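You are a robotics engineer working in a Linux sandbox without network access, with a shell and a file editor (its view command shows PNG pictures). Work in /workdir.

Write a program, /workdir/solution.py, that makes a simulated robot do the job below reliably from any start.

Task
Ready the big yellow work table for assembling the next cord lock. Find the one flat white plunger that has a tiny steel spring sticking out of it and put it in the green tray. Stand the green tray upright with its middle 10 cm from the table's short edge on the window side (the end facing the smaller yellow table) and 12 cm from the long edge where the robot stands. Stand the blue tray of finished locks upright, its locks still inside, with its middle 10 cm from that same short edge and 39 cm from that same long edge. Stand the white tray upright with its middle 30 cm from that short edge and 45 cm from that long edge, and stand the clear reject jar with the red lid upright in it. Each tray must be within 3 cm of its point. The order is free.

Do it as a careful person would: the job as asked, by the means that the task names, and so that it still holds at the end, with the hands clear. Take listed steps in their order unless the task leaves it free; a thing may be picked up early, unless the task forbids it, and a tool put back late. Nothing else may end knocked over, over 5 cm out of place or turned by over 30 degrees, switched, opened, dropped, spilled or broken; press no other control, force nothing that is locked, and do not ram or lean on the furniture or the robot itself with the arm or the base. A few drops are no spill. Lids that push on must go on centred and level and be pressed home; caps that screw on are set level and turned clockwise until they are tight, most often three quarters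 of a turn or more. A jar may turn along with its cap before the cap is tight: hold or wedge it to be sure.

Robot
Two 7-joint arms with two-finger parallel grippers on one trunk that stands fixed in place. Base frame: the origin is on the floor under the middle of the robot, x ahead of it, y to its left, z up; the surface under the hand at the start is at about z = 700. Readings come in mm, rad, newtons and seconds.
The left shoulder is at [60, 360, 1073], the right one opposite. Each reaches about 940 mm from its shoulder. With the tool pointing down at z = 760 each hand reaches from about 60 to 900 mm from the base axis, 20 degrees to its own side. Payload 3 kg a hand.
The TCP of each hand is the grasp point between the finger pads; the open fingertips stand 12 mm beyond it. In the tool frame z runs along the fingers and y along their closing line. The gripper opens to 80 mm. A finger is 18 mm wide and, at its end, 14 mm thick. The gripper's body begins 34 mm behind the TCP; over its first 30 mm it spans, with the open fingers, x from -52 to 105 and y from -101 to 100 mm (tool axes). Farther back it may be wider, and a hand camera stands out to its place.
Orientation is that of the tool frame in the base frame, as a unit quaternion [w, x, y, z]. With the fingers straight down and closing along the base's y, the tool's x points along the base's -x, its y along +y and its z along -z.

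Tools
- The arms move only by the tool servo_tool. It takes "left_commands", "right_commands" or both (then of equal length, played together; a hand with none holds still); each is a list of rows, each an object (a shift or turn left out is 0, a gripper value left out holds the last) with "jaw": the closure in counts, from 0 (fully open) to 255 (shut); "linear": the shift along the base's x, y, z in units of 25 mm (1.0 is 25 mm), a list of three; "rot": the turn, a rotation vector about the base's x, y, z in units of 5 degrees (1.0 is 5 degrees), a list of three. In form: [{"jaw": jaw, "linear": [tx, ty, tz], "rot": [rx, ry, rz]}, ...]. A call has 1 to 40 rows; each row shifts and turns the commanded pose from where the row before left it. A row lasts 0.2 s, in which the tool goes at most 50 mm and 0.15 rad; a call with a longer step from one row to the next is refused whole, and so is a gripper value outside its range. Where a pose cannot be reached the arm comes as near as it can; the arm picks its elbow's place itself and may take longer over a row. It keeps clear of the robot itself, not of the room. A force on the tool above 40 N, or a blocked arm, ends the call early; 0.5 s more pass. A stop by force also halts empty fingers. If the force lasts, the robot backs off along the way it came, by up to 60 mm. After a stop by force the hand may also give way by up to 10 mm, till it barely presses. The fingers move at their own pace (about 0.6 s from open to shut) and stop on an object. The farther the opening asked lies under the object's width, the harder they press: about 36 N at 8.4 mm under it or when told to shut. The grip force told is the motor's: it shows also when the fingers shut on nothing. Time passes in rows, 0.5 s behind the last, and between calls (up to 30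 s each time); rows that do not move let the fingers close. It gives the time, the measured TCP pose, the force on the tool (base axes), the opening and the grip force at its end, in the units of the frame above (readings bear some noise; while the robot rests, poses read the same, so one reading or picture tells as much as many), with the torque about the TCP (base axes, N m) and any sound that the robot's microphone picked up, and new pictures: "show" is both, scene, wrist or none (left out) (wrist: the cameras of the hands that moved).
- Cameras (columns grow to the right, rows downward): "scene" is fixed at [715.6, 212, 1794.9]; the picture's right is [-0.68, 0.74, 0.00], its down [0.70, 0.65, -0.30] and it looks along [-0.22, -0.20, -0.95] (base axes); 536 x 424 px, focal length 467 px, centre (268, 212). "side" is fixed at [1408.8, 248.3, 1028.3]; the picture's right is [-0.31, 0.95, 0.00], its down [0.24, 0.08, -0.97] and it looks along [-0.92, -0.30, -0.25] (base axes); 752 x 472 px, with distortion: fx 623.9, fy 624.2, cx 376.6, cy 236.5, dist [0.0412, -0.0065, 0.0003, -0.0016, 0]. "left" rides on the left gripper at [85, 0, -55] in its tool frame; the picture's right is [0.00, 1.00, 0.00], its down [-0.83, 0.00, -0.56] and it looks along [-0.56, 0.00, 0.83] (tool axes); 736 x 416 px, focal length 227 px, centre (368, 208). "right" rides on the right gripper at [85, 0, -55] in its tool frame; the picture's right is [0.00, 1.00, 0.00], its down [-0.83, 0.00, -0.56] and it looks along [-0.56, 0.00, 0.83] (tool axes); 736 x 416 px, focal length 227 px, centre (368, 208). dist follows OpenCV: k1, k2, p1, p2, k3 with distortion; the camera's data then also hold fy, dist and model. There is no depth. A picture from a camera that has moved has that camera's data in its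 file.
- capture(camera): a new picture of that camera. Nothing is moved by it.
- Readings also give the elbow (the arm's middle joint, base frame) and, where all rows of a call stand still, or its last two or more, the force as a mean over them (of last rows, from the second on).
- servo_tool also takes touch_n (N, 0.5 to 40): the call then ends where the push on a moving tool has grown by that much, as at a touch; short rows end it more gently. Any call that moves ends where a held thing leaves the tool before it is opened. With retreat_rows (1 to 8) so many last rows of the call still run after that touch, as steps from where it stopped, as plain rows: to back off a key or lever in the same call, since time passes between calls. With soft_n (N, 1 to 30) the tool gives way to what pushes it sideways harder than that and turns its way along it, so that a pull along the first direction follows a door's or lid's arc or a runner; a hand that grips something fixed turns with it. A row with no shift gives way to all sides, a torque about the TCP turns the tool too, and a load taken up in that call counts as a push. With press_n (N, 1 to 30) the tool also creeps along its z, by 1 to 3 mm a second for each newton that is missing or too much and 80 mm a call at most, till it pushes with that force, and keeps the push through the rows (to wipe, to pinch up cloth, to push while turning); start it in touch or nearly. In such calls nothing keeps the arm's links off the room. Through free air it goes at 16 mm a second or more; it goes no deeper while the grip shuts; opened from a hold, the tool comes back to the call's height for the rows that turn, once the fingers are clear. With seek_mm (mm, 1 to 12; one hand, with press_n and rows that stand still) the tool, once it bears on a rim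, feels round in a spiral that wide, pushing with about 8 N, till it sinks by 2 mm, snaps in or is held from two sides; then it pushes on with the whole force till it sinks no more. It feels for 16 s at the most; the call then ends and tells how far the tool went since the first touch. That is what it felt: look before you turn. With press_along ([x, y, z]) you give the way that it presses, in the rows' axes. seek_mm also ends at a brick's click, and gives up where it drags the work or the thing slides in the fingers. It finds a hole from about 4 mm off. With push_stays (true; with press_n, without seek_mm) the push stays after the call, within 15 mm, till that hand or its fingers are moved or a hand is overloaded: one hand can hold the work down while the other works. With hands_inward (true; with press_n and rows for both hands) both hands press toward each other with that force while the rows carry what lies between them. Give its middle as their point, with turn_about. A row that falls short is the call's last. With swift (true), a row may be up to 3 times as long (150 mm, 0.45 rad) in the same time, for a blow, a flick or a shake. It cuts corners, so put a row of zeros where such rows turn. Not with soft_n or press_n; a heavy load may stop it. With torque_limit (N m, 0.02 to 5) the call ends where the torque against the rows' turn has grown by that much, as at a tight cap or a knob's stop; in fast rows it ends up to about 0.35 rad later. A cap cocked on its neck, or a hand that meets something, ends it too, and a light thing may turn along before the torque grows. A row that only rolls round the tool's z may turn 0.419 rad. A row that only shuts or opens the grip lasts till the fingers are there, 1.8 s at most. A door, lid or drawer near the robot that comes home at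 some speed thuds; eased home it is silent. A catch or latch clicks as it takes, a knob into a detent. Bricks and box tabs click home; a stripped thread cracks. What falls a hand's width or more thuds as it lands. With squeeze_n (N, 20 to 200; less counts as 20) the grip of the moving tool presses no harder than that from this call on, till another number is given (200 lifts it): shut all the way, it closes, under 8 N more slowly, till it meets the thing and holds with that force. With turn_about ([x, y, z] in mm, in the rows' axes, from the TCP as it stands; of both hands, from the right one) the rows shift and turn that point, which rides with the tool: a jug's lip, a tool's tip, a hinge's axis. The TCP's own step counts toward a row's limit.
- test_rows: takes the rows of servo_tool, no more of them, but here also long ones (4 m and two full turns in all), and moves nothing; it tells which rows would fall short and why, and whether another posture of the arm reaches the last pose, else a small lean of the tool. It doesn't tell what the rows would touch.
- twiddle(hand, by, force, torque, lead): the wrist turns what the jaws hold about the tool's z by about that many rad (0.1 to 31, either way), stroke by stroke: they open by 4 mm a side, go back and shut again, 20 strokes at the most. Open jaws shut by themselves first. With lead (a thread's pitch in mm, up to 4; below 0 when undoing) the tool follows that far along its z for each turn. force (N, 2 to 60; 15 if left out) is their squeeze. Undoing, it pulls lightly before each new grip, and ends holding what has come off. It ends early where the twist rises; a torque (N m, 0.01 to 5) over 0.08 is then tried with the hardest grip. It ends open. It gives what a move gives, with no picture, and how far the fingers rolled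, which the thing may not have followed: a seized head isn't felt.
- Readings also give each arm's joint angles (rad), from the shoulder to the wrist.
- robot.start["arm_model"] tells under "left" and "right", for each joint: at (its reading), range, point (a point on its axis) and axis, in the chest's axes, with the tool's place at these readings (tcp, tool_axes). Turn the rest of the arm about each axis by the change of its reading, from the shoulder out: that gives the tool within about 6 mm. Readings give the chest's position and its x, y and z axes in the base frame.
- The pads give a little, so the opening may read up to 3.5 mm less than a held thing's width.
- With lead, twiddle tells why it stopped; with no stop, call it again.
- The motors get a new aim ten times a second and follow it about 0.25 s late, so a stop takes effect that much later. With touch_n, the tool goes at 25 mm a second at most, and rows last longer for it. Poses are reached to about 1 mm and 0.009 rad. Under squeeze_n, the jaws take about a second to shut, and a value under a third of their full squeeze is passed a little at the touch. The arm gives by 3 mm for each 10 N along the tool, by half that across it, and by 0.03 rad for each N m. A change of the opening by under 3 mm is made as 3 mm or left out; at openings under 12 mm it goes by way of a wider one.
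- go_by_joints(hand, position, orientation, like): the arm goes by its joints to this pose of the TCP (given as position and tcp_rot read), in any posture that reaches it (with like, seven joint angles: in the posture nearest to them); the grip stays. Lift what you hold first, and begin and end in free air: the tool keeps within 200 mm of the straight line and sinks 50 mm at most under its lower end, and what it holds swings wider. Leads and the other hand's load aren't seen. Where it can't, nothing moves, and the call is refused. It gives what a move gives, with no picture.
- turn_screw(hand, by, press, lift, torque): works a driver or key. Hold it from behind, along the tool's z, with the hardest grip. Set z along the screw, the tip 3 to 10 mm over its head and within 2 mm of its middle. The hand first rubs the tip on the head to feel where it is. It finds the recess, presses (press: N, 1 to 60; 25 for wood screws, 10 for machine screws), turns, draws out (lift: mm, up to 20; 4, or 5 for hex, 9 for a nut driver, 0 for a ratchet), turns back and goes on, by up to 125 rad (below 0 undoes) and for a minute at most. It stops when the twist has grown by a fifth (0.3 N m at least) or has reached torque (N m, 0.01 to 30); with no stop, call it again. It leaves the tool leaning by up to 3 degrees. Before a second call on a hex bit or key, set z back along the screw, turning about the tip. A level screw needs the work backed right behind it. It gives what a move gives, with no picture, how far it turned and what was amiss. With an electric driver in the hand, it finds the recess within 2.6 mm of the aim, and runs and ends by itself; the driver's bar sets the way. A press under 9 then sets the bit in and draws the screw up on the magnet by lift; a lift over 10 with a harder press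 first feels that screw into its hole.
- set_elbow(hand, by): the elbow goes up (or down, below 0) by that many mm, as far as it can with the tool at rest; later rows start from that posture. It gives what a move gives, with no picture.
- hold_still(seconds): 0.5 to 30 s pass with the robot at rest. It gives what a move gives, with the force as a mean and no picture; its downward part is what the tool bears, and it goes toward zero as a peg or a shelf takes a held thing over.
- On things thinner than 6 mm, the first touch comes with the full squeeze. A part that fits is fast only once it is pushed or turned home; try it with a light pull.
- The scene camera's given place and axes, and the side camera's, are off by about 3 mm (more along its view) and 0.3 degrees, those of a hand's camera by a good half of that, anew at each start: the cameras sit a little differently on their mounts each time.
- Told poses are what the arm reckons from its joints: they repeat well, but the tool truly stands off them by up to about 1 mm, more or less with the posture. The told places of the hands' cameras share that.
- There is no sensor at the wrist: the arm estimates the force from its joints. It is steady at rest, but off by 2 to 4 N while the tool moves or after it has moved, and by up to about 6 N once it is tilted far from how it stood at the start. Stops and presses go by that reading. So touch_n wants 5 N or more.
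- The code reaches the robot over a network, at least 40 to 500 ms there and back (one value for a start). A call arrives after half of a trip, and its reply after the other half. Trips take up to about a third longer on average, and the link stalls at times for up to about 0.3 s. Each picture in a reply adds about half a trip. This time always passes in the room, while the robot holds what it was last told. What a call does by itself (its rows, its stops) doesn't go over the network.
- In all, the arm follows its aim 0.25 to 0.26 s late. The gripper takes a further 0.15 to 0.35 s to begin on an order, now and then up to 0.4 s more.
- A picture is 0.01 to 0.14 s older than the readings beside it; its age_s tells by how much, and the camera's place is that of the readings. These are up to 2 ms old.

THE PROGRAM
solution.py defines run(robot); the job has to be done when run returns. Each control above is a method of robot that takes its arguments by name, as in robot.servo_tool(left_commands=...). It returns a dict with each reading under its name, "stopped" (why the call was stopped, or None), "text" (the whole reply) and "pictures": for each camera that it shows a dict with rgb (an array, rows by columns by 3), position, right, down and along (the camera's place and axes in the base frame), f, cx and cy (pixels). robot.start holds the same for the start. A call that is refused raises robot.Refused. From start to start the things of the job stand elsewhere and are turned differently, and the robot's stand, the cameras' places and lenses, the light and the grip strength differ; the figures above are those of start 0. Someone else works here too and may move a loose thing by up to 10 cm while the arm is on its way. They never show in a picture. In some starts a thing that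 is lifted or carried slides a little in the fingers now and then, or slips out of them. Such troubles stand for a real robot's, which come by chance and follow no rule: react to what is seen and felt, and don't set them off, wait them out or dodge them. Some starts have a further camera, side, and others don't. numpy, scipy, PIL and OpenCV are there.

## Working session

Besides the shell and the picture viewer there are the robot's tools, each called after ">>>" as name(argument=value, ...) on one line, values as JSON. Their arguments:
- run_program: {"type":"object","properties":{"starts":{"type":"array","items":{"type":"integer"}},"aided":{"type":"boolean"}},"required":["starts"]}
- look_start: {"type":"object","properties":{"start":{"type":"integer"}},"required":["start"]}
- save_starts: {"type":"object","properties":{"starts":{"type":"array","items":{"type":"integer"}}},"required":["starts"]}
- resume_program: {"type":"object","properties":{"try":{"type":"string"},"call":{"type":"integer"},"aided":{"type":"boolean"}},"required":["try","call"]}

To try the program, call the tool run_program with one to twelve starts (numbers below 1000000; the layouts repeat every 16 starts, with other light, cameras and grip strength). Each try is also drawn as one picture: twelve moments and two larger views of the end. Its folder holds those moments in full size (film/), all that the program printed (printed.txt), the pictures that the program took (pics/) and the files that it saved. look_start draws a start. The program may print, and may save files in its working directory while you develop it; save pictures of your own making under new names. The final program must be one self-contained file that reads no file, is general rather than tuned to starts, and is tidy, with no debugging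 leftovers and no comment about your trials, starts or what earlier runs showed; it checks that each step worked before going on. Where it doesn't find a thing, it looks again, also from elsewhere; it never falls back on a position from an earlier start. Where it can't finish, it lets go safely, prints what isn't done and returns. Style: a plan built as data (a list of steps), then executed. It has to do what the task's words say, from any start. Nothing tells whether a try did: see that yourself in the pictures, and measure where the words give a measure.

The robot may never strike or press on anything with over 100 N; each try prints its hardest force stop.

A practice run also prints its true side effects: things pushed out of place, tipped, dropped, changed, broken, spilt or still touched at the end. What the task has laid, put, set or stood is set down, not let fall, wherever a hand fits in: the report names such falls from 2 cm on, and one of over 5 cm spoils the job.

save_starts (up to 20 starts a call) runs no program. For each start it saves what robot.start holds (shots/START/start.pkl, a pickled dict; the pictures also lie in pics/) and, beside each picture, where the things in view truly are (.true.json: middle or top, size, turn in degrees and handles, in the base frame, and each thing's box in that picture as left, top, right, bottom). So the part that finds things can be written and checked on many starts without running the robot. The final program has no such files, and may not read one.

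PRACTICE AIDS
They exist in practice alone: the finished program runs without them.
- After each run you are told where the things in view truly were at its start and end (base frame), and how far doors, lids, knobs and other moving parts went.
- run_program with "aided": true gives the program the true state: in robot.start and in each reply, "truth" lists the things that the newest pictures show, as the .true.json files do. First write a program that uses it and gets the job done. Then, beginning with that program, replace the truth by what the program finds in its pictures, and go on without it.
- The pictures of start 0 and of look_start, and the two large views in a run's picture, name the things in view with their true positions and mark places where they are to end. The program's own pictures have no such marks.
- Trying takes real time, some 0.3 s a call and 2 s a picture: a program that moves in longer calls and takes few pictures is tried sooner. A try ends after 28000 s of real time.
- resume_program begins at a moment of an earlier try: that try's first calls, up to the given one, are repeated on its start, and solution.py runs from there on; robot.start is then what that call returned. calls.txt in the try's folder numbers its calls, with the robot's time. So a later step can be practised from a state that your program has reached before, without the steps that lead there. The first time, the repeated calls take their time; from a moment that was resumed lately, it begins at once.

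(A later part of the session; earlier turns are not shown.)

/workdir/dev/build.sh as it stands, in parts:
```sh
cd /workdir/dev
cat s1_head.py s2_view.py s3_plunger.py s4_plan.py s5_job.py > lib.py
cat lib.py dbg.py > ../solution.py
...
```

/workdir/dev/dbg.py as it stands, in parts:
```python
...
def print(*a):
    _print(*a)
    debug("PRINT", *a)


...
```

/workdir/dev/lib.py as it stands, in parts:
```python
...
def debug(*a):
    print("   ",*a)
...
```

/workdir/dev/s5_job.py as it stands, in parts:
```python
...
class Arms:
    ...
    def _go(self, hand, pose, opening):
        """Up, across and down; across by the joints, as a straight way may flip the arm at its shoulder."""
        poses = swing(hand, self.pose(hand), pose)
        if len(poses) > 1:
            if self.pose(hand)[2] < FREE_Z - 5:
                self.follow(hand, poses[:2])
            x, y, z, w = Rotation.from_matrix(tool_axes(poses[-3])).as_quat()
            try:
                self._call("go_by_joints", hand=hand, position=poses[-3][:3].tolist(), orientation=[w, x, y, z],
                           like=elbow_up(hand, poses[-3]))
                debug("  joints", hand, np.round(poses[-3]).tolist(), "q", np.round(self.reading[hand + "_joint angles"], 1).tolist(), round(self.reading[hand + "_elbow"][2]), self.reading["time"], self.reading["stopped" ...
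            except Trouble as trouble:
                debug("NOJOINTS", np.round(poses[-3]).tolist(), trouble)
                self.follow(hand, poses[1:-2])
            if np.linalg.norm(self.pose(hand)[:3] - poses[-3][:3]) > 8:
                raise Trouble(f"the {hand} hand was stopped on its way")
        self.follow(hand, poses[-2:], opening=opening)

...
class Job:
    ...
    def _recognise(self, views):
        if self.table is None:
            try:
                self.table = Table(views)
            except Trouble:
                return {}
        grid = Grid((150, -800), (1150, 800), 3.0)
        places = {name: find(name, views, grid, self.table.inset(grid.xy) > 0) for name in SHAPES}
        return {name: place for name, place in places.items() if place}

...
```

>>> run_program(starts=[3001,3002,3003,3004,3005,3006,3007,3008,3009,3010,3011,3012])

```text
start 3001: the program ran to its end; ended at 460 s after 211 calls; force stops 0; side effects: none; picture: runs/023_start3001/film.png
truly, at the start (base frame, mm): cord lock plunger with a spring on it middle [298.0, 43.0, 702.0], turned -12.0 degrees; pass tray top [624.0, 257.0, 704.0], turned -90.0 degrees; green parts tray middle [624.0, 257.0, 717.0], turned -90.0 degrees; assembly spot top [310.0, 150.0, 700.0], turned -90.0 degrees; blue parts tray middle [564.0, -303.0, 717.0], turned -5.0 degrees; yellow work table top [650.0, -70.0, 700.0], turned -90.0 degrees; white parts tray middle [815.0, -137.0, 715.0], turned -64.0 degrees; reject jar middle [617.0, -156.0, 744.0], turned 169.0 degrees; reject tray top [815.0, -137.0, 704.0], turned -64.0 degrees; jar lid middle [617.0, -156.0, 784.0], turned 169.0 degrees; finished cord lock middle [604.0, -288.0, 708.0], turned 129.0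 degrees; cord lock button middle [599.0, -292.0, 708.0], slid to -0.0 (shut 0.0, open 3.0); finished cord lock middle [598.0, -329.0, 708.0], turned 177.0 degrees; finished cord lock middle [567.0, -281.0, 708.0], turned 10.0 degrees; cord lock button middle [566.0, -274.0, 708.0], slid to -0.0 (shut 0.0, open 3.0); cord lock button middle [598.0, -336.0, 708.0], slid to -0.0 (shut 0.0, open 3.0)
truly, at the end (base frame, mm): cord lock plunger with a spring on it middle [342.0, 235.0, 706.0], turned 75.0 degrees; pass tray top [340.0, 234.0, 704.0], turned -90.0 degrees; green parts tray middle [340.0, 234.0, 717.0], turned -90.0 degrees; assembly spot top [310.0, 150.0, 700.0], turned -90.0 degrees; blue parts tray middle [610.0, 234.0, 717.0], turned 90.0 degrees; yellow work table top [650.0, -70.0, 700.0], turned -90.0 degrees; white parts tray middle [673.0, 37.0, 715.0], turned 0.0 degrees; reject jar middle [674.0, 36.0, 748.0], turned 175.0 degrees; reject tray top [673.0, 37.0, 704.0], turned 0.0 degrees; finished cord lock middle [340.0, -355.0, 704.0], turned -90.0 degrees; finished cord lock middle [400.0, -370.0, 704.0], turned -6.0 degrees; finished cord lock middle [375.0, -310.0, 704.0], turned -72.0 degrees; finished cord lock middle [315.0, -295.0, 704.0], turned -74.0 degrees; parts scoop middle [350.0, -510.0, 716.0], turned -75.0 degrees; finished cord lock middle [350.0, -250.0, 704.0], turned 57.0 degrees; finished cord lock middle [410.0, -265.0, 704.0], turned 145.0 degrees
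truly, parts that move: cord lock button slides from 0 (shut) to 3 (open) mm: -0 at the start, -0 to -0 on the way, -0 at the end; kitchen scale tare button slides from 0 (shut) to 2 (open) mm: -0 at the start, -0 to -0 on the way, -0 at the end
jar: it slid in the fingers
jar: it slipped out of the fingers
The table is ready.

start 3002: the program ran to its end; ended at 276 s after 156 calls; force stops 0; side effects: none; picture: runs/023_start3002/film.png
truly, at the start (base frame, mm): cord lock plunger with a spring on it middle [233.0, 92.0, 702.0], turned -148.0 degrees; pass tray top [657.0, -38.0, 704.0], turned -90.0 degrees; green parts tray middle [657.0, -38.0, 717.0], turned -90.0 degrees; assembly spot top [310.0, 150.0, 700.0], turned -90.0 degrees; blue parts tray middle [501.0, -320.0, 717.0], turned -179.0 degrees; yellow work table top [650.0, -70.0, 700.0], turned -90.0 degrees; white parts tray middle [842.0, -334.0, 715.0], turned -104.0 degrees; reject jar middle [685.0, -364.0, 744.0], turned -128.0 degrees; reject tray top [842.0, -334.0, 704.0], turned -104.0 degrees; jar lid middle [685.0, -364.0, 784.0], turned -128.0 degrees; finished cord lock middle [539.0, -302.0, 708.0], turned 106.0 degrees; cord lock button middle [533.0, -304.0, 708.0], slid to -0.0 (shut 0.0, open 3.0); cord lock button middle [545.0, -343.0, 708.0], slid to -0.0 (shut 0.0, open 3.0); finished cord lock middle [538.0, -344.0, 708.0], turned -81.0 degrees; finished cord lock middle [502.0, -300.0, 708.0], turned 107.0 degrees; finished cord lock middle [500.0, -343.0, 708.0], turned -164.0 degrees
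truly, at the end (base frame, mm): cord lock plunger with a spring on it middle [341.0, 230.0, 706.0], turned -180.0 degrees; pass tray top [342.0, 233.0, 704.0], turned -90.0 degrees; green parts tray middle [342.0, 233.0, 717.0], turned -90.0 degrees; assembly spot top [310.0, 150.0, 700.0], turned -90.0 degrees; blue parts tray middle [612.0, 230.0, 717.0], turned 180.0 degrees; yellow work table top [650.0, -70.0, 700.0], turned -90.0 degrees; white parts tray middle [670.0, 31.0, 715.0], turned -90.0 degrees; reject jar middle [669.0, 23.0, 748.0], turned -127.0 degrees; reject tray top [670.0, 31.0, 704.0], turned -90.0 degrees; finished cord lock middle [340.0, -355.0, 704.0], turned -90.0 degrees; finished cord lock middle [400.0, -370.0, 704.0], turned -6.0 degrees; finished cord lock middle [375.0, -310.0, 704.0], turned -72.0 degrees; finished cord lock middle [315.0, -295.0, 704.0], turned -74.0 degrees; parts scoop middle [350.0, -510.0, 716.0], turned -75.0 degrees; finished cord lock middle [350.0, -250.0, 704.0], turned 57.0 degrees; finished cord lock middle [410.0, -265.0, 704.0], turned 145.0 degrees
truly, parts that move: cord lock button slides from 0 (shut) to 3 (open) mm: -0 at the start, -0 to -0 on the way, -0 at the end; kitchen scale tare button slides from 0 (shut) to 2 (open) mm: -0 at the start, -0 to -0 on the way, -0 at the end
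The table is ready.

start 3003: the program ran to its end; ended at 250 s after 149 calls; force stops 0; side effects: none; picture: runs/023_start3003/film.png
truly, at the start (base frame, mm): cord lock plunger with a spring on it middle [303.0, 107.0, 702.0], turned -26.0 degrees; pass tray top [680.0, 140.0, 704.0], turned -90.0 degrees; green parts tray middle [680.0, 140.0, 717.0], turned -90.0 degrees; assembly spot top [360.0, 200.0, 700.0], turned -90.0 degrees; blue parts tray middle [645.0, -114.0, 717.0], turned 126.0 degrees; yellow work table top [700.0, -20.0, 700.0], turned -90.0 degrees; white parts tray middle [870.0, -138.0, 715.0], turned 69.0 degrees; reject jar middle [760.0, -272.0, 744.0], turned 142.0 degrees; reject tray top [870.0, -138.0, 704.0], turned 69.0 degrees; finished cord lock middle [647.0, -159.0, 708.0], turned -136.0 degrees; cord lock button middle [651.0, -163.0, 708.0], slid to -0.0 (shut 0.0, open 3.0); cord lock button middle [622.0, -131.0, 708.0], slid to -0.0 (shut 0.0, open 3.0); finished cord lock middle [626.0, -126.0, 708.0], turned 141.0 degrees; jar lid middle [760.0, -272.0, 784.0], turned 142.0 degrees; finished cord lock middle [607.0, -93.0, 708.0], turned -100.0 degrees; cord lock button middle [613.0, -95.0, 708.0], slid to -0.0 (shut 0.0, open 3.0)
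truly, at the end (base frame, mm): cord lock plunger with a spring on it middle [389.0, 287.0, 706.0], turned 0.0 degrees; pass tray top [390.0, 286.0, 704.0], turned -90.0 degrees; green parts tray middle [390.0, 286.0, 717.0], turned -90.0 degrees; assembly spot top [360.0, 200.0, 700.0], turned -90.0 degrees; blue parts tray middle [658.0, 286.0, 717.0], turned 90.0 degrees; yellow work table top [700.0, -20.0, 700.0], turned -90.0 degrees; white parts tray middle [721.0, 82.0, 715.0], turned 90.0 degrees; reject jar middle [723.0, 83.0, 748.0], turned 142.0 degrees; reject tray top [721.0, 82.0, 704.0], turned 90.0 degrees; parts scoop middle [400.0, -460.0, 716.0], turned -75.0 degrees; finished cord lock middle [390.0, -305.0, 704.0], turned -90.0 degrees; marker pen middle [330.0, -500.0, 709.0], turned -82.0 degrees; finished cord lock middle [450.0, -320.0, 704.0], turned -6.0 degrees; cord lock button middle [451.0, -314.0, 704.0], slid to -0.0 (shut 0.0, open 3.0); finished cord lock middle [365.0, -245.0, 704.0], turned -74.0 degrees; finished cord lock middle [425.0, -260.0, 704.0], turned -72.0 degrees
truly, parts that move: cord lock button slides from 0 (shut) to 3 (open) mm: -0 at the start, -0 to -0 on the way, -0 at the end; kitchen scale tare button slides from 0 (shut) to 2 (open) mm: -0 at the start, -0 to -0 on the way, -0 at the end
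The table is ready.

start 3004: the program ran to its end; ended at 337 s after 174 calls; force stops 0; side effects: none; picture: runs/023_start3004/film.png
truly, at the start (base frame, mm): cord lock plunger with a spring on it middle [377.0, 142.0, 702.0], turned -20.0 degrees; pass tray top [607.0, -28.0, 704.0], turned -90.0 degrees; green parts tray middle [607.0, -28.0, 717.0], turned -90.0 degrees; assembly spot top [310.0, 150.0, 700.0], turned -90.0 degrees; blue parts tray middle [603.0, -289.0, 717.0], turned 3.0 degrees; yellow work table top [650.0, -70.0, 700.0], turned -90.0 degrees; white parts tray middle [788.0, -57.0, 715.0], turned 39.0 degrees; reject jar middle [635.0, -156.0, 744.0], turned 72.0 degrees; reject tray top [788.0, -57.0, 704.0], turned 39.0 degrees; jar lid middle [635.0, -156.0, 784.0], turned 72.0 degrees; coil spring middle [401.0, -149.0, 705.0], turned -47.0 degrees; cord lock button middle [558.0, -268.0, 708.0], slid to -0.0 (shut 0.0, open 3.0); finished cord lock middle [565.0, -266.0, 708.0], turned 101.0 degrees; coil spring middle [385.0, -116.0, 710.0], turned -128.0 degrees; coil spring middle [393.0, -124.0, 705.0], turned 117.0 degrees; coil spring middle [390.0, -129.0, 705.0], turned 118.0 degrees
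truly, at the end (base frame, mm): cord lock plunger with a spring on it middle [339.0, 230.0, 706.0], turned -30.0 degrees; pass tray top [339.0, 231.0, 704.0], turned -90.0 degrees; green parts tray middle [339.0, 231.0, 717.0], turned -90.0 degrees; assembly spot top [310.0, 150.0, 700.0], turned -90.0 degrees; blue parts tray middle [611.0, 232.0, 717.0], turned 90.0 degrees; yellow work table top [650.0, -70.0, 700.0], turned -90.0 degrees; white parts tray middle [669.0, 31.0, 715.0], turned 90.0 degrees; reject jar middle [669.0, 31.0, 748.0], turned 72.0 degrees; reject tray top [669.0, 31.0, 704.0], turned 90.0 degrees; finished cord lock middle [340.0, -355.0, 704.0], turned -90.0 degrees; finished cord lock middle [400.0, -370.0, 704.0], turned -6.0 degrees; cord lock button middle [401.0, -364.0, 704.0], slid to -0.0 (shut 0.0, open 3.0); finished cord lock middle [375.0, -310.0, 704.0], turned -72.0 degrees; finished cord lock middle [315.0, -295.0, 704.0], turned -74.0 degrees; cord lock button middle [381.0, -308.0, 704.0], slid to -0.0 (shut 0.0, open 3.0); parts scoop middle [350.0, -510.0, 716.0], turned -75.0 degrees
truly, parts that move: cord lock button slides from 0 (shut) to 3 (open) mm: -0 at the start, -0 to -0 on the way, -0 at the end; kitchen scale tare button slides from 0 (shut) to 2 (open) mm: -0 at the start, -0 to -0 on the way, -0 at the end
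The table is ready.

start 3005: the program ran to its end; ended at 343 s after 169 calls; force stops 0; side effects: none; picture: runs/023_start3005/film.png
truly, at the start (base frame, mm): cord lock plunger with a spring on it middle [294.0, 67.0, 702.0], turned 113.0 degrees; pass tray top [651.0, 254.0, 704.0], turned -90.0 degrees; green parts tray middle [651.0, 254.0, 717.0], turned -90.0 degrees; assembly spot top [310.0, 150.0, 700.0], turned -90.0 degrees; blue parts tray middle [538.0, -284.0, 717.0], turned 7.0 degrees; yellow work table top [650.0, -70.0, 700.0], turned -90.0 degrees; white parts tray middle [734.0, -38.0, 715.0], turned 113.0 degrees; reject jar middle [722.0, -365.0, 744.0], turned 76.0 degrees; reject tray top [734.0, -38.0, 704.0], turned 113.0 degrees; jar lid middle [722.0, -365.0, 784.0], turned 76.0 degrees; finished cord lock middle [574.0, -260.0, 708.0], turned 142.0 degrees; cord lock button middle [570.0, -265.0, 708.0], slid to -0.0 (shut 0.0, open 3.0); finished cord lock middle [577.0, -302.0, 708.0], turned -171.0 degrees; cord lock button middle [578.0, -309.0, 708.0], slid to -0.0 (shut 0.0, open 3.0); cord lock button middle [546.0, -301.0, 708.0], slid to -0.0 (shut 0.0, open 3.0); finished cord lock middle [536.0, -262.0, 708.0], turned 23.0 degrees
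truly, at the end (base frame, mm): cord lock plunger with a spring on it middle [344.0, 234.0, 706.0], turned 90.0 degrees; pass tray top [342.0, 234.0, 704.0], turned -90.0 degrees; green parts tray middle [342.0, 234.0, 717.0], turned -90.0 degrees; assembly spot top [310.0, 150.0, 700.0], turned -90.0 degrees; blue parts tray middle [611.0, 232.0, 717.0], turned 90.0 degrees; yellow work table top [650.0, -70.0, 700.0], turned -90.0 degrees; white parts tray middle [671.0, 32.0, 715.0], turned 90.0 degrees; reject jar middle [672.0, 32.0, 748.0], turned 76.0 degrees; reject tray top [671.0, 32.0, 704.0], turned 90.0 degrees; finished cord lock middle [340.0, -355.0, 704.0], turned -90.0 degrees; cord lock button middle [346.0, -355.0, 704.0], slid to -0.0 (shut 0.0, open 3.0); finished cord lock middle [400.0, -370.0, 704.0], turned -6.0 degrees; cord lock button middle [401.0, -364.0, 704.0], slid to -0.0 (shut 0.0, open 3.0); finished cord lock middle [375.0, -310.0, 704.0], turned -72.0 degrees; finished cord lock middle [315.0, -295.0, 704.0], turned -74.0 degrees; cord lock button middle [321.0, -293.0, 704.0], slid to -0.0 (shut 0.0, open 3.0)
truly, parts that move: cord lock button slides from 0 (shut) to 3 (open) mm: -0 at the start, -0 to -0 on the way, -0 at the end; kitchen scale tare button slides from 0 (shut) to 2 (open) mm: -0 at the start, -0 to -0 on the way, -0 at the end
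The table is ready.

start 3006: the program ran to its end; ended at 289 s after 157 calls; force stops 0; side effects: none; picture: runs/023_start3006/film.png
truly, at the start (base frame, mm): cord lock plunger with a spring on it middle [308.0, 87.0, 702.0], turned 35.0 degrees; pass tray top [713.0, 218.0, 704.0], turned -90.0 degrees; green parts tray middle [713.0, 218.0, 717.0], turned -90.0 degrees; assembly spot top [310.0, 200.0, 700.0], turned -90.0 degrees; blue parts tray middle [520.0, -271.0, 717.0], turned 173.0 degrees; yellow work table top [650.0, -20.0, 700.0], turned -90.0 degrees; white parts tray middle [699.0, -111.0, 715.0], turned -4.0 degrees; reject jar middle [705.0, -251.0, 744.0], turned 166.0 degrees; reject tray top [699.0, -111.0, 704.0], turned -4.0 degrees; jar lid middle [705.0, -251.0, 784.0], turned 166.0 degrees; finished cord lock middle [560.0, -259.0, 708.0], turned 99.0 degrees; cord lock button middle [554.0, -260.0, 708.0], slid to -0.0 (shut 0.0, open 3.0); finished cord lock middle [523.0, -251.0, 708.0], turned 100.0 degrees; cord lock button middle [517.0, -253.0, 708.0], slid to -0.0 (shut 0.0, open 3.0); cord lock button middle [560.0, -300.0, 708.0], slid to -0.0 (shut 0.0, open 3.0); finished cord lock middle [554.0, -300.0, 708.0], turned -88.0 degrees
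truly, at the end (base frame, mm): cord lock plunger with a spring on it middle [337.0, 282.0, 706.0], turned -15.0 degrees; pass tray top [338.0, 282.0, 704.0], turned 180.0 degrees; green parts tray middle [338.0, 282.0, 717.0], turned 180.0 degrees; assembly spot top [310.0, 200.0, 700.0], turned -90.0 degrees; blue parts tray middle [612.0, 284.0, 717.0], turned -89.0 degrees; yellow work table top [650.0, -20.0, 700.0], turned -90.0 degrees; white parts tray middle [669.0, 86.0, 715.0], turned 90.0 degrees; reject jar middle [672.0, 88.0, 748.0], turned 166.0 degrees; reject tray top [669.0, 86.0, 704.0], turned 90.0 degrees; parts scoop middle [350.0, -460.0, 716.0], turned -75.0 degrees; finished cord lock middle [340.0, -305.0, 704.0], turned -90.0 degrees; finished cord lock middle [400.0, -320.0, 704.0], turned -6.0 degrees; marker pen middle [280.0, -500.0, 709.0], turned -82.0 degrees; finished cord lock middle [375.0, -260.0, 704.0], turned -72.0 degrees; finished cord lock middle [315.0, -245.0, 704.0], turned -74.0 degrees; finished cord lock middle [350.0, -200.0, 704.0], turned 57.0 degrees
truly, parts that move: cord lock button slides from 0 (shut) to 3 (open) mm: -0 at the start, -0 to -0 on the way, -0 at the end; kitchen scale tare button slides from 0 (shut) to 2 (open) mm: -0 at the start, -0 to -0 on the way, -0 at the end
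blue tray: the white tray has been moved
The table is ready.

start 3007: the program ran to its end; ended at 294 s after 158 calls; force stops 0; side effects: none; picture: runs/023_start3007/film.png
truly, at the start (base frame, mm): cord lock plunger with a spring on it middle [249.0, 207.0, 702.0], turned 47.0 degrees; pass tray top [694.0, 277.0, 704.0], turned -90.0 degrees; green parts tray middle [694.0, 277.0, 717.0], turned -90.0 degrees; assembly spot top [310.0, 200.0, 700.0], turned -90.0 degrees; blue parts tray middle [602.0, -286.0, 717.0], turned 178.0 degrees; yellow work table top [650.0, -20.0, 700.0], turned -90.0 degrees; white parts tray middle [892.0, -138.0, 715.0], turned -117.0 degrees; reject jar middle [612.0, -75.0, 744.0], turned -159.0 degrees; reject tray top [892.0, -138.0, 704.0], turned -117.0 degrees; jar lid middle [612.0, -75.0, 784.0], turned -159.0 degrees; finished cord lock middle [603.0, -266.0, 708.0], turned 105.0 degrees; cord lock button middle [566.0, -255.0, 708.0], slid to -0.0 (shut 0.0, open 3.0); cord lock button middle [597.0, -268.0, 708.0], slid to -0.0 (shut 0.0, open 3.0); finished cord lock middle [641.0, -270.0, 708.0], turned 104.0 degrees; cord lock button middle [635.0, -272.0, 708.0], slid to -0.0 (shut 0.0, open 3.0); finished cord lock middle [566.0, -261.0, 708.0], turned -1.0 degrees
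truly, at the end (base frame, mm): cord lock plunger with a spring on it middle [339.0, 282.0, 706.0], turned 179.0 degrees; pass tray top [339.0, 281.0, 704.0], turned 0.0 degrees; green parts tray middle [339.0, 281.0, 717.0], turned 0.0 degrees; assembly spot top [310.0, 200.0, 700.0], turned -90.0 degrees; blue parts tray middle [609.0, 283.0, 717.0], turned -90.0 degrees; yellow work table top [650.0, -20.0, 700.0], turned -90.0 degrees; white parts tray middle [668.0, 82.0, 715.0], turned -121.0 degrees; reject jar middle [667.0, 85.0, 748.0], turned -159.0 degrees; reject tray top [668.0, 82.0, 704.0], turned -121.0 degrees; parts scoop middle [350.0, -460.0, 716.0], turned -75.0 degrees; finished cord lock middle [340.0, -305.0, 704.0], turned -90.0 degrees; finished cord lock middle [400.0, -320.0, 704.0], turned -6.0 degrees; marker pen middle [280.0, -500.0, 709.0], turned -82.0 degrees; finished cord lock middle [375.0, -260.0, 704.0], turned -72.0 degrees; finished cord lock middle [315.0, -245.0, 704.0], turned -74.0 degrees; cord lock button middle [321.0, -243.0, 704.0], slid to -0.0 (shut 0.0, open 3.0)
truly, parts that move: cord lock button slides from 0 (shut) to 3 (open) mm: -0 at the start, -0 to -0 on the way, -0 at the end; kitchen scale tare button slides from 0 (shut) to 2 (open) mm: -0 at the start, -0 to -0 on the way, -0 at the end
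The table is ready.

start 3008: the program ran to its end; ended at 252 s after 153 calls; force stops 1, the hardest at 40 N; side effects: none; picture: runs/023_start3008/film.png
truly, at the start (base frame, mm): cord lock plunger with a spring on it middle [230.0, 166.0, 702.0], turned -65.0 degrees; pass tray top [672.0, 267.0, 704.0], turned -90.0 degrees; green parts tray middle [672.0, 267.0, 717.0], turned -90.0 degrees; assembly spot top [310.0, 200.0, 700.0], turned -90.0 degrees; blue parts tray middle [588.0, -210.0, 717.0], turned -170.0 degrees; yellow work table top [650.0, -20.0, 700.0], turned -90.0 degrees; white parts tray middle [884.0, -105.0, 715.0], turned -127.0 degrees; reject jar middle [745.0, -270.0, 744.0], turned 73.0 degrees; reject tray top [884.0, -105.0, 704.0], turned -127.0 degrees; finished cord lock middle [548.0, -194.0, 708.0], turned 12.0 degrees; cord lock button middle [547.0, -187.0, 708.0], slid to -0.0 (shut 0.0, open 3.0); cord lock button middle [579.0, -194.0, 708.0], slid to -0.0 (shut 0.0, open 3.0); cord lock button middle [557.0, -230.0, 708.0], slid to -0.0 (shut 0.0, open 3.0); finished cord lock middle [585.0, -191.0, 708.0], turned 117.0 degrees; finished cord lock middle [553.0, -236.0, 708.0], turned -36.0 degrees; finished cord lock middle [591.0, -233.0, 708.0], turned -154.0 degrees
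truly, at the end (base frame, mm): cord lock plunger with a spring on it middle [341.0, 276.0, 706.0], turned -74.0 degrees; pass tray top [342.0, 278.0, 704.0], turned -90.0 degrees; green parts tray middle [342.0, 278.0, 717.0], turned -90.0 degrees; assembly spot top [310.0, 200.0, 700.0], turned -90.0 degrees; blue parts tray middle [612.0, 280.0, 717.0], turned -180.0 degrees; yellow work table top [650.0, -20.0, 700.0], turned -90.0 degrees; white parts tray middle [671.0, 77.0, 715.0], turned -91.0 degrees; reject jar middle [673.0, 77.0, 748.0], turned 72.0 degrees; reject tray top [671.0, 77.0, 704.0], turned -91.0 degrees; parts scoop middle [350.0, -460.0, 716.0], turned -75.0 degrees; finished cord lock middle [340.0, -305.0, 704.0], turned -90.0 degrees; finished cord lock middle [400.0, -320.0, 704.0], turned -6.0 degrees; marker pen middle [280.0, -500.0, 709.0], turned -82.0 degrees; finished cord lock middle [375.0, -260.0, 704.0], turned -72.0 degrees; finished cord lock middle [315.0, -245.0, 704.0], turned -74.0 degrees; finished cord lock middle [350.0, -200.0, 704.0], turned 57.0 degrees
truly, parts that move: cord lock button slides from 0 (shut) to 3 (open) mm: -0 at the start, -0 to -0 on the way, -0 at the end; kitchen scale tare button slides from 0 (shut) to 2 (open) mm: -0 at the start, -0 to -0 on the way, -0 at the end
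The table is ready.

start 3009: the program ran to its end; ended at 333 s after 172 calls; force stops 0; side effects: none; picture: runs/023_start3009/film.png
truly, at the start (base frame, mm): cord lock plunger with a spring on it middle [247.0, 16.0, 702.0], turned 39.0 degrees; pass tray top [655.0, 142.0, 704.0], turned -90.0 degrees; green parts tray middle [655.0, 142.0, 717.0], turned -90.0 degrees; assembly spot top [310.0, 150.0, 700.0], turned -90.0 degrees; blue parts tray middle [578.0, -145.0, 717.0], turned -73.0 degrees; yellow work table top [650.0, -70.0, 700.0], turned -90.0 degrees; white parts tray middle [814.0, -103.0, 715.0], turned 131.0 degrees; reject jar middle [640.0, -323.0, 744.0], turned -56.0 degrees; reject tray top [814.0, -103.0, 704.0], turned 131.0 degrees; jar lid middle [640.0, -323.0, 784.0], turned -56.0 degrees; cord lock housing middle [505.0, 85.0, 704.0], turned 75.0 degrees; cord lock housing middle [490.0, 90.0, 704.0], turned 72.0 degrees; cord lock housing middle [465.0, 104.0, 704.0], turned -40.0 degrees; cord lock plunger middle [524.0, 74.0, 702.0], turned 4.0 degrees; finished cord lock middle [566.0, -187.0, 708.0], turned 108.0 degrees; cord lock housing middle [488.0, 68.0, 711.0], turned 71.0 degrees
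truly, at the end (base frame, mm): cord lock plunger with a spring on it middle [340.0, 232.0, 706.0], turned 89.0 degrees; pass tray top [340.0, 231.0, 704.0], turned -91.0 degrees; green parts tray middle [340.0, 231.0, 717.0], turned -91.0 degrees; assembly spot top [310.0, 150.0, 700.0], turned -90.0 degrees; blue parts tray middle [612.0, 231.0, 717.0], turned -90.0 degrees; yellow work table top [650.0, -70.0, 700.0], turned -90.0 degrees; white parts tray middle [673.0, 32.0, 715.0], turned -180.0 degrees; reject jar middle [674.0, 31.0, 748.0], turned -41.0 degrees; reject tray top [673.0, 32.0, 704.0], turned -180.0 degrees; finished cord lock middle [340.0, -355.0, 704.0], turned -90.0 degrees; cord lock button middle [346.0, -355.0, 704.0], slid to -0.0 (shut 0.0, open 3.0); finished cord lock middle [400.0, -370.0, 704.0], turned -6.0 degrees; cord lock button middle [401.0, -364.0, 704.0], slid to -0.0 (shut 0.0, open 3.0); finished cord lock middle [375.0, -310.0, 704.0], turned -72.0 degrees; finished cord lock middle [315.0, -295.0, 704.0], turned -74.0 degrees; cord lock button middle [321.0, -293.0, 704.0], slid to -0.0 (shut 0.0, open 3.0)
truly, parts that move: cord lock button slides from 0 (shut) to 3 (open) mm: -0 at the start, -0 to -0 on the way, -0 at the end; kitchen scale tare button slides from 0 (shut) to 2 (open) mm: -0 at the start, -0 to -0 on the way, -0 at the end
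plunger: it slipped out of the fingers
The table is ready.

start 3010: the program ran to its end; ended at 237 s after 147 calls; force stops 0; side effects: none; picture: runs/023_start3010/film.png
truly, at the start (base frame, mm): cord lock plunger with a spring on it middle [248.0, 31.0, 702.0], turned -101.0 degrees; pass tray top [678.0, 143.0, 704.0], turned -90.0 degrees; green parts tray middle [678.0, 143.0, 717.0], turned -90.0 degrees; assembly spot top [310.0, 150.0, 700.0], turned -90.0 degrees; blue parts tray middle [578.0, -172.0, 717.0], turned 33.0 degrees; yellow work table top [650.0, -70.0, 700.0], turned -90.0 degrees; white parts tray middle [825.0, 26.0, 715.0], turned -25.0 degrees; reject jar middle [642.0, -329.0, 744.0], turned 94.0 degrees; reject tray top [825.0, 26.0, 704.0], turned -25.0 degrees; jar lid middle [642.0, -329.0, 784.0], turned 94.0 degrees; cord lock button middle [625.0, -177.0, 708.0], slid to -0.0 (shut 0.0, open 3.0); finished cord lock middle [621.0, -172.0, 708.0], turned -146.0 degrees; cord lock button middle [592.0, -184.0, 708.0], slid to -0.0 (shut 0.0, open 3.0); finished cord lock middle [588.0, -189.0, 708.0], turned -40.0 degrees; cord lock button middle [599.0, -142.0, 708.0], slid to -0.0 (shut 0.0, open 3.0); finished cord lock middle [601.0, -135.0, 708.0], turned 167.0 degrees
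truly, at the end (base frame, mm): cord lock plunger with a spring on it middle [336.0, 228.0, 706.0], turned -106.0 degrees; pass tray top [338.0, 229.0, 704.0], turned -90.0 degrees; green parts tray middle [338.0, 229.0, 717.0], turned -90.0 degrees; assembly spot top [310.0, 150.0, 700.0], turned -90.0 degrees; blue parts tray middle [610.0, 231.0, 717.0], turned 90.0 degrees; yellow work table top [650.0, -70.0, 700.0], turned -90.0 degrees; white parts tray middle [668.0, 28.0, 715.0], turned 0.0 degrees; reject jar middle [667.0, 30.0, 748.0], turned 94.0 degrees; reject tray top [668.0, 28.0, 704.0], turned 0.0 degrees; finished cord lock middle [340.0, -355.0, 704.0], turned -90.0 degrees; finished cord lock middle [400.0, -370.0, 704.0], turned -6.0 degrees; cord lock button middle [401.0, -364.0, 704.0], slid to -0.0 (shut 0.0, open 3.0); finished cord lock middle [375.0, -310.0, 704.0], turned -72.0 degrees; finished cord lock middle [315.0, -295.0, 704.0], turned -74.0 degrees; cord lock button middle [321.0, -293.0, 704.0], slid to -0.0 (shut 0.0, open 3.0); cord lock button middle [381.0, -308.0, 704.0], slid to -0.0 (shut 0.0, open 3.0)
truly, parts that move: cord lock button slides from 0 (shut) to 3 (open) mm: -0 at the start, -0 to -0 on the way, -0 at the end; kitchen scale tare button slides from 0 (shut) to 2 (open) mm: -0 at the start, -0 to -0 on the way, -0 at the end
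The table is ready.

start 3011: the program ran to its end; ended at 327 s after 186 calls; force stops 0; side effects: none; picture: runs/023_start3011/film.png
truly, at the start (base frame, mm): cord lock plunger with a spring on it middle [337.0, 266.0, 702.0], turned 27.0 degrees; pass tray top [721.0, 259.0, 704.0], turned -90.0 degrees; green parts tray middle [721.0, 259.0, 717.0], turned -90.0 degrees; assembly spot top [410.0, 150.0, 700.0], turned -90.0 degrees; blue parts tray middle [695.0, -204.0, 717.0], turned -171.0 degrees; yellow work table top [750.0, -70.0, 700.0], turned -90.0 degrees; white parts tray middle [913.0, -212.0, 715.0], turned -98.0 degrees; reject jar middle [778.0, -82.0, 744.0], turned -5.0 degrees; reject tray top [913.0, -212.0, 704.0], turned -98.0 degrees; spring basin middle [470.0, -104.0, 721.0], turned -90.0 degrees; cord lock plunger middle [474.0, 118.0, 702.0], turned -36.0 degrees; toothpick middle [441.0, -127.0, 712.0], turned 118.0 degrees; cord lock plunger middle [446.0, 118.0, 702.0], turned -49.0 degrees; toothpick middle [437.0, -129.0, 710.0], turned -98.0 degrees; cord lock plunger middle [494.0, 112.0, 702.0], turned 94.0 degrees; cord lock plunger middle [508.0, 109.0, 702.0], turned 98.0 degrees
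truly, at the end (base frame, mm): cord lock plunger with a spring on it middle [440.0, 230.0, 706.0], turned 74.0 degrees; pass tray top [440.0, 230.0, 704.0], turned -90.0 degrees; green parts tray middle [440.0, 230.0, 717.0], turned -90.0 degrees; assembly spot top [410.0, 150.0, 700.0], turned -90.0 degrees; blue parts tray middle [712.0, 230.0, 717.0], turned 180.0 degrees; yellow work table top [750.0, -70.0, 700.0], turned -90.0 degrees; white parts tray middle [770.0, 32.0, 715.0], turned 2.0 degrees; reject jar middle [770.0, 33.0, 748.0], turned -19.0 degrees; reject tray top [770.0, 32.0, 704.0], turned 2.0 degrees; finished cord lock middle [440.0, -355.0, 704.0], turned -90.0 degrees; finished cord lock middle [415.0, -295.0, 704.0], turned -74.0 degrees; parts scoop middle [450.0, -510.0, 716.0], turned -75.0 degrees; finished cord lock middle [475.0, -310.0, 704.0], turned -72.0 degrees; marker pen middle [380.0, -550.0, 709.0], turned -82.0 degrees; finished cord lock middle [500.0, -370.0, 704.0], turned -6.0 degrees; finished cord lock middle [450.0, -250.0, 704.0], turned 57.0 degrees
truly, parts that move: cord lock button slides from 0 (shut) to 3 (open) mm: -0 at the start, -0 to -0 on the way, -0 at the end; kitchen scale tare button slides from 0 (shut) to 2 (open) mm: -0 at the start, -0 to -0 on the way, -0 at the end
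The table is ready.

start 3012: the program ran to its end; ended at 257 s after 155 calls; force stops 0; side effects: none; picture: runs/023_start3012/film.png
truly, at the start (base frame, mm): cord lock plunger with a spring on it middle [241.0, 264.0, 702.0], turned 43.0 degrees; pass tray top [683.0, 138.0, 704.0], turned -90.0 degrees; green parts tray middle [683.0, 138.0, 717.0], turned -90.0 degrees; assembly spot top [310.0, 150.0, 700.0], turned -90.0 degrees; blue parts tray middle [510.0, -319.0, 717.0], turned -9.0 degrees; yellow work table top [650.0, -70.0, 700.0], turned -90.0 degrees; white parts tray middle [846.0, -72.0, 715.0], turned 40.0 degrees; reject jar middle [735.0, -260.0, 744.0], turned 133.0 degrees; reject tray top [846.0, -72.0, 704.0], turned 40.0 degrees; jar lid middle [735.0, -260.0, 784.0], turned 133.0 degrees; cord lock housing middle [465.0, 104.0, 704.0], turned -40.0 degrees; cord lock housing middle [442.0, 100.0, 704.0], turned 149.0 degrees; cord lock plunger middle [408.0, 109.0, 702.0], turned 98.0 degrees; cord lock housing middle [490.0, 90.0, 704.0], turned 72.0 degrees; cord lock plunger middle [394.0, 112.0, 702.0], turned 94.0 degrees; cord lock plunger middle [374.0, 118.0, 702.0], turned -36.0 degrees
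truly, at the end (base frame, mm): cord lock plunger with a spring on it middle [321.0, 231.0, 706.0], turned 90.0 degrees; pass tray top [340.0, 230.0, 704.0], turned -90.0 degrees; green parts tray middle [340.0, 230.0, 717.0], turned -90.0 degrees; assembly spot top [310.0, 150.0, 700.0], turned -90.0 degrees; blue parts tray middle [613.0, 228.0, 717.0], turned 90.0 degrees; yellow work table top [650.0, -70.0, 700.0], turned -90.0 degrees; white parts tray middle [667.0, 31.0, 715.0], turned 90.0 degrees; reject jar middle [673.0, 38.0, 748.0], turned 135.0 degrees; reject tray top [667.0, 31.0, 704.0], turned 90.0 degrees; finished cord lock middle [340.0, -355.0, 704.0], turned -90.0 degrees; finished cord lock middle [400.0, -370.0, 704.0], turned -6.0 degrees; finished cord lock middle [375.0, -310.0, 704.0], turned -72.0 degrees; finished cord lock middle [315.0, -295.0, 704.0], turned -74.0 degrees; cord lock button middle [321.0, -293.0, 704.0], slid to -0.0 (shut 0.0, open 3.0); parts scoop middle [350.0, -510.0, 716.0], turned -75.0 degrees; finished cord lock middle [350.0, -250.0, 704.0], turned 57.0 degrees
truly, parts that move: cord lock button slides from 0 (shut) to 3 (open) mm: -0 at the start, -0 to -0 on the way, -0 at the end; kitchen scale tare button slides from 0 (shut) to 2 (open) mm: -0 at the start, -0 to -0 on the way, -0 at the end
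The table is ready.
```

```bash
cd /workdir; cp solution.py dev/good_v5.py; python3 dev/sumup.py 023; grep -n -B6 -A6 "passed its limit" runs/023_start3008/log.txt | sed 's/np.float64//g; s/ q \[[^]]*\]//' | cut -c1-330
```

```text
== 023_start3001
   p:l L43, g:l, b:r L101, b:r ASIDE, j:r ASIDE, b:r, w:r, j:r L47, [jar: it slid in the fingers], j:r L47, [jar: it slipped out of the fingers], j:r L47, [The table is ready.]
== 023_start3002
   p:l L43, FLIP, g:r, X, b:r L57, b:r L35, w:r, j:r L47, [The table is ready.]
== 023_start3003
   p:l L43, g:l, b:l, w:r, j:r p10 L47, [The table is ready.]
== 023_start3004
   p:r L43, p:r L43, g:l L35, b:r L101, b:r L40, w:r ASIDE, b:r L101, b:r, w:r L62, w:r, j:r L47, [The table is ready.]
== 023_start3005
   p:l L43, g:l, b:r L40, b:l L40, w:r ASIDE, b:r, w:r, j:r L47, [The table is ready.]
== 023_start3006
   p:l L43, g:l, b:l L40, b:l L40, w:r ASIDE, [blue tray: the white tray has been moved], b:l, w:r, j:r L47, [The table is ready.]
== 023_start3007
   X, p:l p-20 L43, g:l, FLIP, b:r, b:r, w:r p15 L72, w:r p15, j:r L47, [The table is ready.]
== 023_start3008
   p:l p-20 L43, FORCE40, g:l, FLIP, b:l, w:r p15, j:r L47, [The table is ready.]
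== 023_start3009
   p:l L43, [plunger: it slipped out of the fingers], p:l L43, FLIP, g:r, X, b:l, w:r, j:r L47, [The table is ready.]
== 023_start3010
   p:l L43, g:r, X, b:l, w:l, j:r L47, [The table is ready.]
== 023_start3011
   p:l L43, FLIP, g:l, FLIP, b:l L101, b:r ASIDE, j:r L52 ASIDE, b:l, w:r p-22, j:r p10 L47, [The table is ready.]
== 023_start3012
   X, X, X, NOJOINTS, p:r L43, NOJOINTS, g:r, X, b:r, w:r, j:r L47, [The table is ready.]
22-  joints left [258.0, 163.0, 890.0, 25.0, -18.0, -8.0] 1381 39.1 None 
23-  send left 4 {} -> [247.7, 173.4, 767.0, 24.6, -18.0, -8.4] 30.7 [0.7, -0.6, 0.9] 1365 None 
24-hover plunger [([230.4, 165.4], 295, 0.5), ([359.5, 92.7], 300, -0.07)]
25-  send left 1 {} -> [246.3, 173.2, 766.7, 24.6, -18.0, -8.4] 30.7 [0.8, -0.5, 1.7] 1365 None 
26-  send left 2 {} -> [239.4, 168.5, 744.2, 25.2, -18.4, -8.3] 30.7 [1.3, -1.0, 1.3] 1343 None 
27-  send left 3 {} -> [229.1, 166.0, 729.0, 25.1, -17.9, -8.5] 30.7 [-0.1, -0.3, 1.6] 1324 None 
28:  send left 11 {'touch_n': 6.0} -> [230.7, 165.4, 714.9, 24.6, -18.1, -8.4] 30.7 [-0.5, 0.8, 1.3] 1309 stopped in row 10 (left hand): the force on the tool passed its limit at 40 N (the readings are from after the stop); the commanded pose is now the measured one stops so far: 1, the hardest at 40 N
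29-touch 4.135249761050405
30-  send left 1 {} -> [230.9, 165.4, 715.8, 24.6, -18.1, -8.4] 30.7 [1.6, 1.4, 1.2] 1310 None stops so far: 1, the hardest at 40 N
31-  send left 1 {} -> [230.9, 165.3, 715.9, 24.6, -18.1, -8.4] 16.6 [1.5, 1.4, 1.3] 1310 None stops so far: 1, the hardest at 40 N
32-shut 16.6
33-  send left 2 {} -> [229.6, 165.6, 727.2, 24.6, -18.1, -8.4] 16.6 [1.3, 1.7, 0.7] 1323 None stops so far: 1, the hardest at 40 N
34-  send left 26 {} -> [536.1, 266.7, 727.3, 15.4, -19.4, -5.2] 16.6 [-0.4, 0.2, 2.8] 1279 None stops so far: 1, the hardest at 40 N
```

```bash
cd /workdir; grep -n -B14 -A3 "PRINT jar" runs/023_start3001/log.txt | sed 's/np.float64//g; s/ q \[[^]]*\]//' | cut -c1-250
```

```text
160-  send right 1 {} -> [812.5, -276.5, 845.9, 0.0, -0.1, 0.3] 80.1 [1.2, -0.3, 2.2] 1195 None 
161-  send right 3 {} -> [811.9, -275.8, 812.4, 0.0, 0.1, -0.1] 80.1 [-0.2, 0.1, 2.7] 1178 None 
162-  send right 22 {'touch_n': 6.0} -> [812.1, -275.8, 760.4, 0.0, 0.0, -0.1] 80.1 [0.3, 0.2, 1.8] 1145 None 
163-  send right 1 {} -> [812.3, -276.2, 761.1, 0.1, -0.1, 0.1] 63.0 [2.0, 0.3, -0.2] 1145 None 
164-shut 63.0
165-  send right 2 {} -> [811.8, -276.5, 772.4, 0.0, -0.1, 0.1] 63.0 [-0.3, -1.0, 1.8] 1154 None 
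166-  send right 26 {} -> [673.6, -68.4, 807.8, 14.8, -0.2, -0.5] 53.9 [0.4, 0.7, -0.3] 1248 None 
167-  send right 1 {} -> [673.5, -68.8, 808.3, 14.8, 0.1, 0.2] 53.9 [0.2, 0.3, 0.0] 1249 None 
168-  send right 1 {} -> [673.5, -68.7, 808.3, 14.8, 0.1, 0.2] 53.9 [0.2, 0.4, -0.1] 1249 None 
169-  send right 22 {'touch_n': 6.0} -> [674.0, -68.6, 779.4, 14.8, 0.1, 0.2] 53.9 [0.1, -0.6, 1.9] 1232 stopped in row 13 (right hand): the force on the tool changed by as much as was asked; the commanded pose now lies on the row's line, as far alon
170-  send right 16 {'touch_n': 7.0} -> [674.0, -68.6, 779.4, 14.8, -0.0, 0.2] 53.9 [-0.6, -0.1, 2.0] 1232 stopped in row 4 (right hand): the force on the tool changed by as much as was asked; the commanded pose now lies on the row's line, as far alo
171-set down 22.406472279232155 53.9
172-  send right 1 {} -> [673.1, -69.2, 779.6, 14.8, -0.0, 0.2] 79.8 [0.2, -0.6, 1.4] 1233 None 
173-  send right 4 {} -> [672.8, -69.4, 824.2, 14.8, 0.1, 0.2] 79.8 [0.3, -0.4, 1.5] 1258 None 
174:PRINT jar: it slid in the fingers
175-  send right 2 {} -> [673.4, -68.8, 889.7, 14.9, -0.0, 0.2] 79.8 [0.3, 0.2, -0.4] 1287 None 
176-  joints right [330.0, -380.0, 1100.0, 15.0, 0.0, 0.0] 1322 361.6 None 
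177-  send right 2 {} -> [331.0, -380.1, 1100.2, 15.1, 0.1, 0.0] 79.8 [0.5, -0.8, 2.4] 1324 None 
--
183-refind jar [677.2 -68.9] -0.0 1.0
184-  send right 1 {} -> [677.0, -69.7, 845.9, 30.0, -0.2, 0.2] 79.8 [1.4, 0.9, 2.0] 1266 None 
185-  send right 3 {} -> [676.8, -67.4, 811.8, 30.0, 0.1, -0.3] 79.8 [-0.2, 2.4, 2.5] 1248 None 
186-  send right 21 {'touch_n': 6.0} -> [677.4, -70.0, 760.0, 30.0, -0.1, 0.1] 79.8 [0.8, 1.5, 1.4] 1218 None 
187-  send right 1 {} -> [677.4, -70.0, 760.1, 30.0, -0.1, 0.1] 62.6 [1.1, 1.7, 1.5] 1218 None 
188-shut 62.6
189-  send right 6 {} -> [677.4, -68.4, 806.6, 30.0, 0.1, 0.3] 53.9 [-0.3, 0.9, 1.1] 1245 stopped in row 6 (right hand): the held thing left the tool; the commanded pose is now the measured one 
190-  send right 1 {} -> [677.2, -68.7, 807.7, 30.0, -0.1, 0.2] 53.5 [0.6, 0.7, 0.5] 1246 None 
191-  send right 1 {} -> [677.2, -68.6, 807.8, 30.0, -0.1, 0.2] 53.5 [0.7, 0.9, 0.7] 1246 None 
192-  send right 21 {'touch_n': 6.0} -> [677.8, -68.1, 794.1, 30.0, -0.1, 0.2] 53.5 [1.1, 0.9, 1.2] 1238 stopped in row 7 (right hand): the force on the tool changed by as much as was asked; the commanded pose now lies on the row's line, as far along
193-  send right 26 {'touch_n': 7.0} -> [677.0, -68.6, 794.1, 30.0, -0.1, 0.2] 53.5 [0.4, 0.9, 3.4] 1239 stopped in row 4 (right hand): the force on the tool changed by as much as was asked; the commanded pose now lies on the row's line, as far along
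194-set down 37.1006738483279 53.5
195-  send right 1 {} -> [677.0, -68.6, 794.1, 30.0, -0.1, 0.2] 80.1 [0.7, 1.1, 3.0] 1239 None 
196-  send right 4 {} -> [677.5, -69.1, 838.5, 30.0, -0.1, 0.2] 80.1 [0.8, 0.3, 0.9] 1262 None 
197:PRINT jar: it slipped out of the fingers
198-  send right 2 {} -> [676.9, -69.1, 890.3, 30.0, -0.1, 0.2] 80.1 [0.4, -1.0, 2.7] 1285 None 
199-  joints right [330.0, -380.0, 1100.0, 15.0, 0.0, 0.0] 1323 404.9 None 
200-  send right 2 {} -> [329.6, -380.2, 1101.0, 15.1, -0.1, -0.1] 80.1 [-0.2, 0.6, 0.6] 1323 None 
```

```bash
cd /workdir/dev; cat > strip.py <<'EOF'
# makes final.py: the sources without their debug() statements
import ast
src="".join(open(f).read() for f in "s1_head.py s2_view.py s3_plunger.py s4_plan.py s5_job.py".split())
drop=set()
for n in ast.walk(ast.parse(src)):
    if isinstance(n,ast.Expr) and isinstance(n.value,ast.Call) and getattr(n.value.func,'id','')=='debug':
        drop|=set(range(n.lineno,n.end_lineno+1))
out="".join(l for i,l in enumerate(src.splitlines(True),1) if i not in drop)
out=out.replace("            except Trouble as trouble:\n                self.follow","            except Trouble:\n                self.follow")
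ast.parse(out); open('final.py','w').write(out)
for i,l in enumerate(out.splitlines(),1):
    if len(l)>120: print(i,len(l),l.strip()[:100])
EOF
python3 strip.py; python3 -m pyflakes final.py 2>&1 | head; python3 -m pycodestyle --version 2>&1 | head -1; wc final.py; grep -n "debug\|odd(" final.py
```

```text
517 122 for (turn, ahead, lean), hand in itertools.product(facing[:4] + [(180, 0.0, 20), (180, 0.2, 30)] + f
737 121 around = np.clip(np.floor(start).astype(int) + np.argwhere(np.ones((2, 2, 2))), 0, np.array(remainin
808 123 for tilt, askew, side, veer in itertools.product((25, 33, 40, 50), (0, -18, 18, -35, 35), (-1, 1), r
1038 128 place = view and find(name, [view], grid, np.linalg.norm(grid.xy - known.xy, axis=-1) < 130, self.st
1120 123 failed = [grasp for thing, xy, grasp in self.failed_grasps if thing == name and np.linalg.norm(xy - 
1337 121 points = cKDTree([self.goal_point(thing) for action, thing, _ in PLAN if action == "stand at" and th
python3.13: No module named pyflakes
python3.13: No module named pycodestyle
 1416  8460 71379 final.py
```

```bash
cd /workdir; grep -h -A2 "^test" runs/023_start30*/log.txt | grep -v "^test every" | grep -A1 "^test" | sed 's/np.float64//g' | cut -c1-260 | head -30; grep -h "^test" runs/02*/log.txt | cut -c1-45 | sed 's/[0-9]\+/N/g' | sort | uniq -c
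```

```text
test right hand would fall short: row 5, 6, 7, 8, 9, 10 (row 5: the arm would meet the other arm; short by 9.0 mm and 0.052 rad; no clear posture reaches the last pose from here; it does with the tool turn
  send right 4 {} -> [280.8, 229.9, 890.1, 90.1, 10.3, -0.1] 27.6 [1.2, -0.7, -2.1] q [1.2, 0.5, 0.1, 2.0, -0.3, 0.7, -0.1] 1321 None 
--
test right hand would fall short: row 8, 9, 10 (row 8: the arm would meet the other arm; short by 32.0 mm and 0.035 rad; another posture of the arm reaches the last pose)
  joints right [265.0, 249.0, 890.0, 71.0, 0.0, 0.0] q [1.2, 0.5, 0.0, 1.8, -0.0, 0.8, 0.0] 1309 24.3 None 
--
test right hand would fall short: row 5, 6, 7, 8, 9, 10 (row 5: the arm would meet the other arm; short by 10.0 mm and 0.052 rad; no clear posture reaches the last pose from here; it does with the tool tur
  send right 4 {} -> [281.0, 231.1, 890.7, 89.4, 9.8, -0.1] 28.4 [-2.0, -0.3, -0.8] q [1.3, 0.5, -0.1, 1.9, -0.2, 0.7, -0.2] 1320 None 
--
test right hand would fall short: row 5, 6, 7, 8, 9, 10 (row 5: the arm would meet the other arm; short by 7.0 mm and 0.052 rad; no clear posture reaches the last pose from here; it does with the tool turn
  send right 4 {} -> [277.3, 231.3, 890.7, 89.9, 10.0, -0.3] 27.8 [0.0, 1.3, 0.5] q [1.6, 0.5, -0.3, 2.0, -0.0, 0.7, -0.3] 1318 None 
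--
test right hand would fall short: row 8, 9, 10 (row 8: the arm would meet the other arm; short by 100.0 mm and 0.105 rad; another posture of the arm reaches the last pose)
test right hand would fall short: row 8, 9, 10 (row 8: the arm would meet the other arm; short by 81.0 mm and 0.07 rad; another posture of the arm reaches the last pose)
test right hand would fall short: row 8, 9, 10 (row 8: the arm would meet the other arm; short by 59.0 mm and 0.052 rad; another posture of the arm reaches the last pose)
NOJOINTS [251.0, 269.0, 890.0, 73.0, 1.0, 3.0] go_by_joints was refused: it found no way there; nothing moved
--
test right hand would fall short: row 5, 6, 7, 8, 9, 10 (row 5: the arm would meet the other arm; short by 10.0 mm and 0.052 rad; no clear posture reaches the last pose from here; it does with the tool tur
  send right 4 {} -> [279.6, 231.0, 889.9, 90.1, 10.0, -0.2] 27.7 [0.6, 0.4, 0.7] q [1.5, 0.5, -0.3, 2.0, -0.1, 0.7, -0.3] 1319 None 
    428 test every row is in reach
      1 test right hand would fall short: row N, N (r
     24 test right hand would fall short: row N, N, N
```

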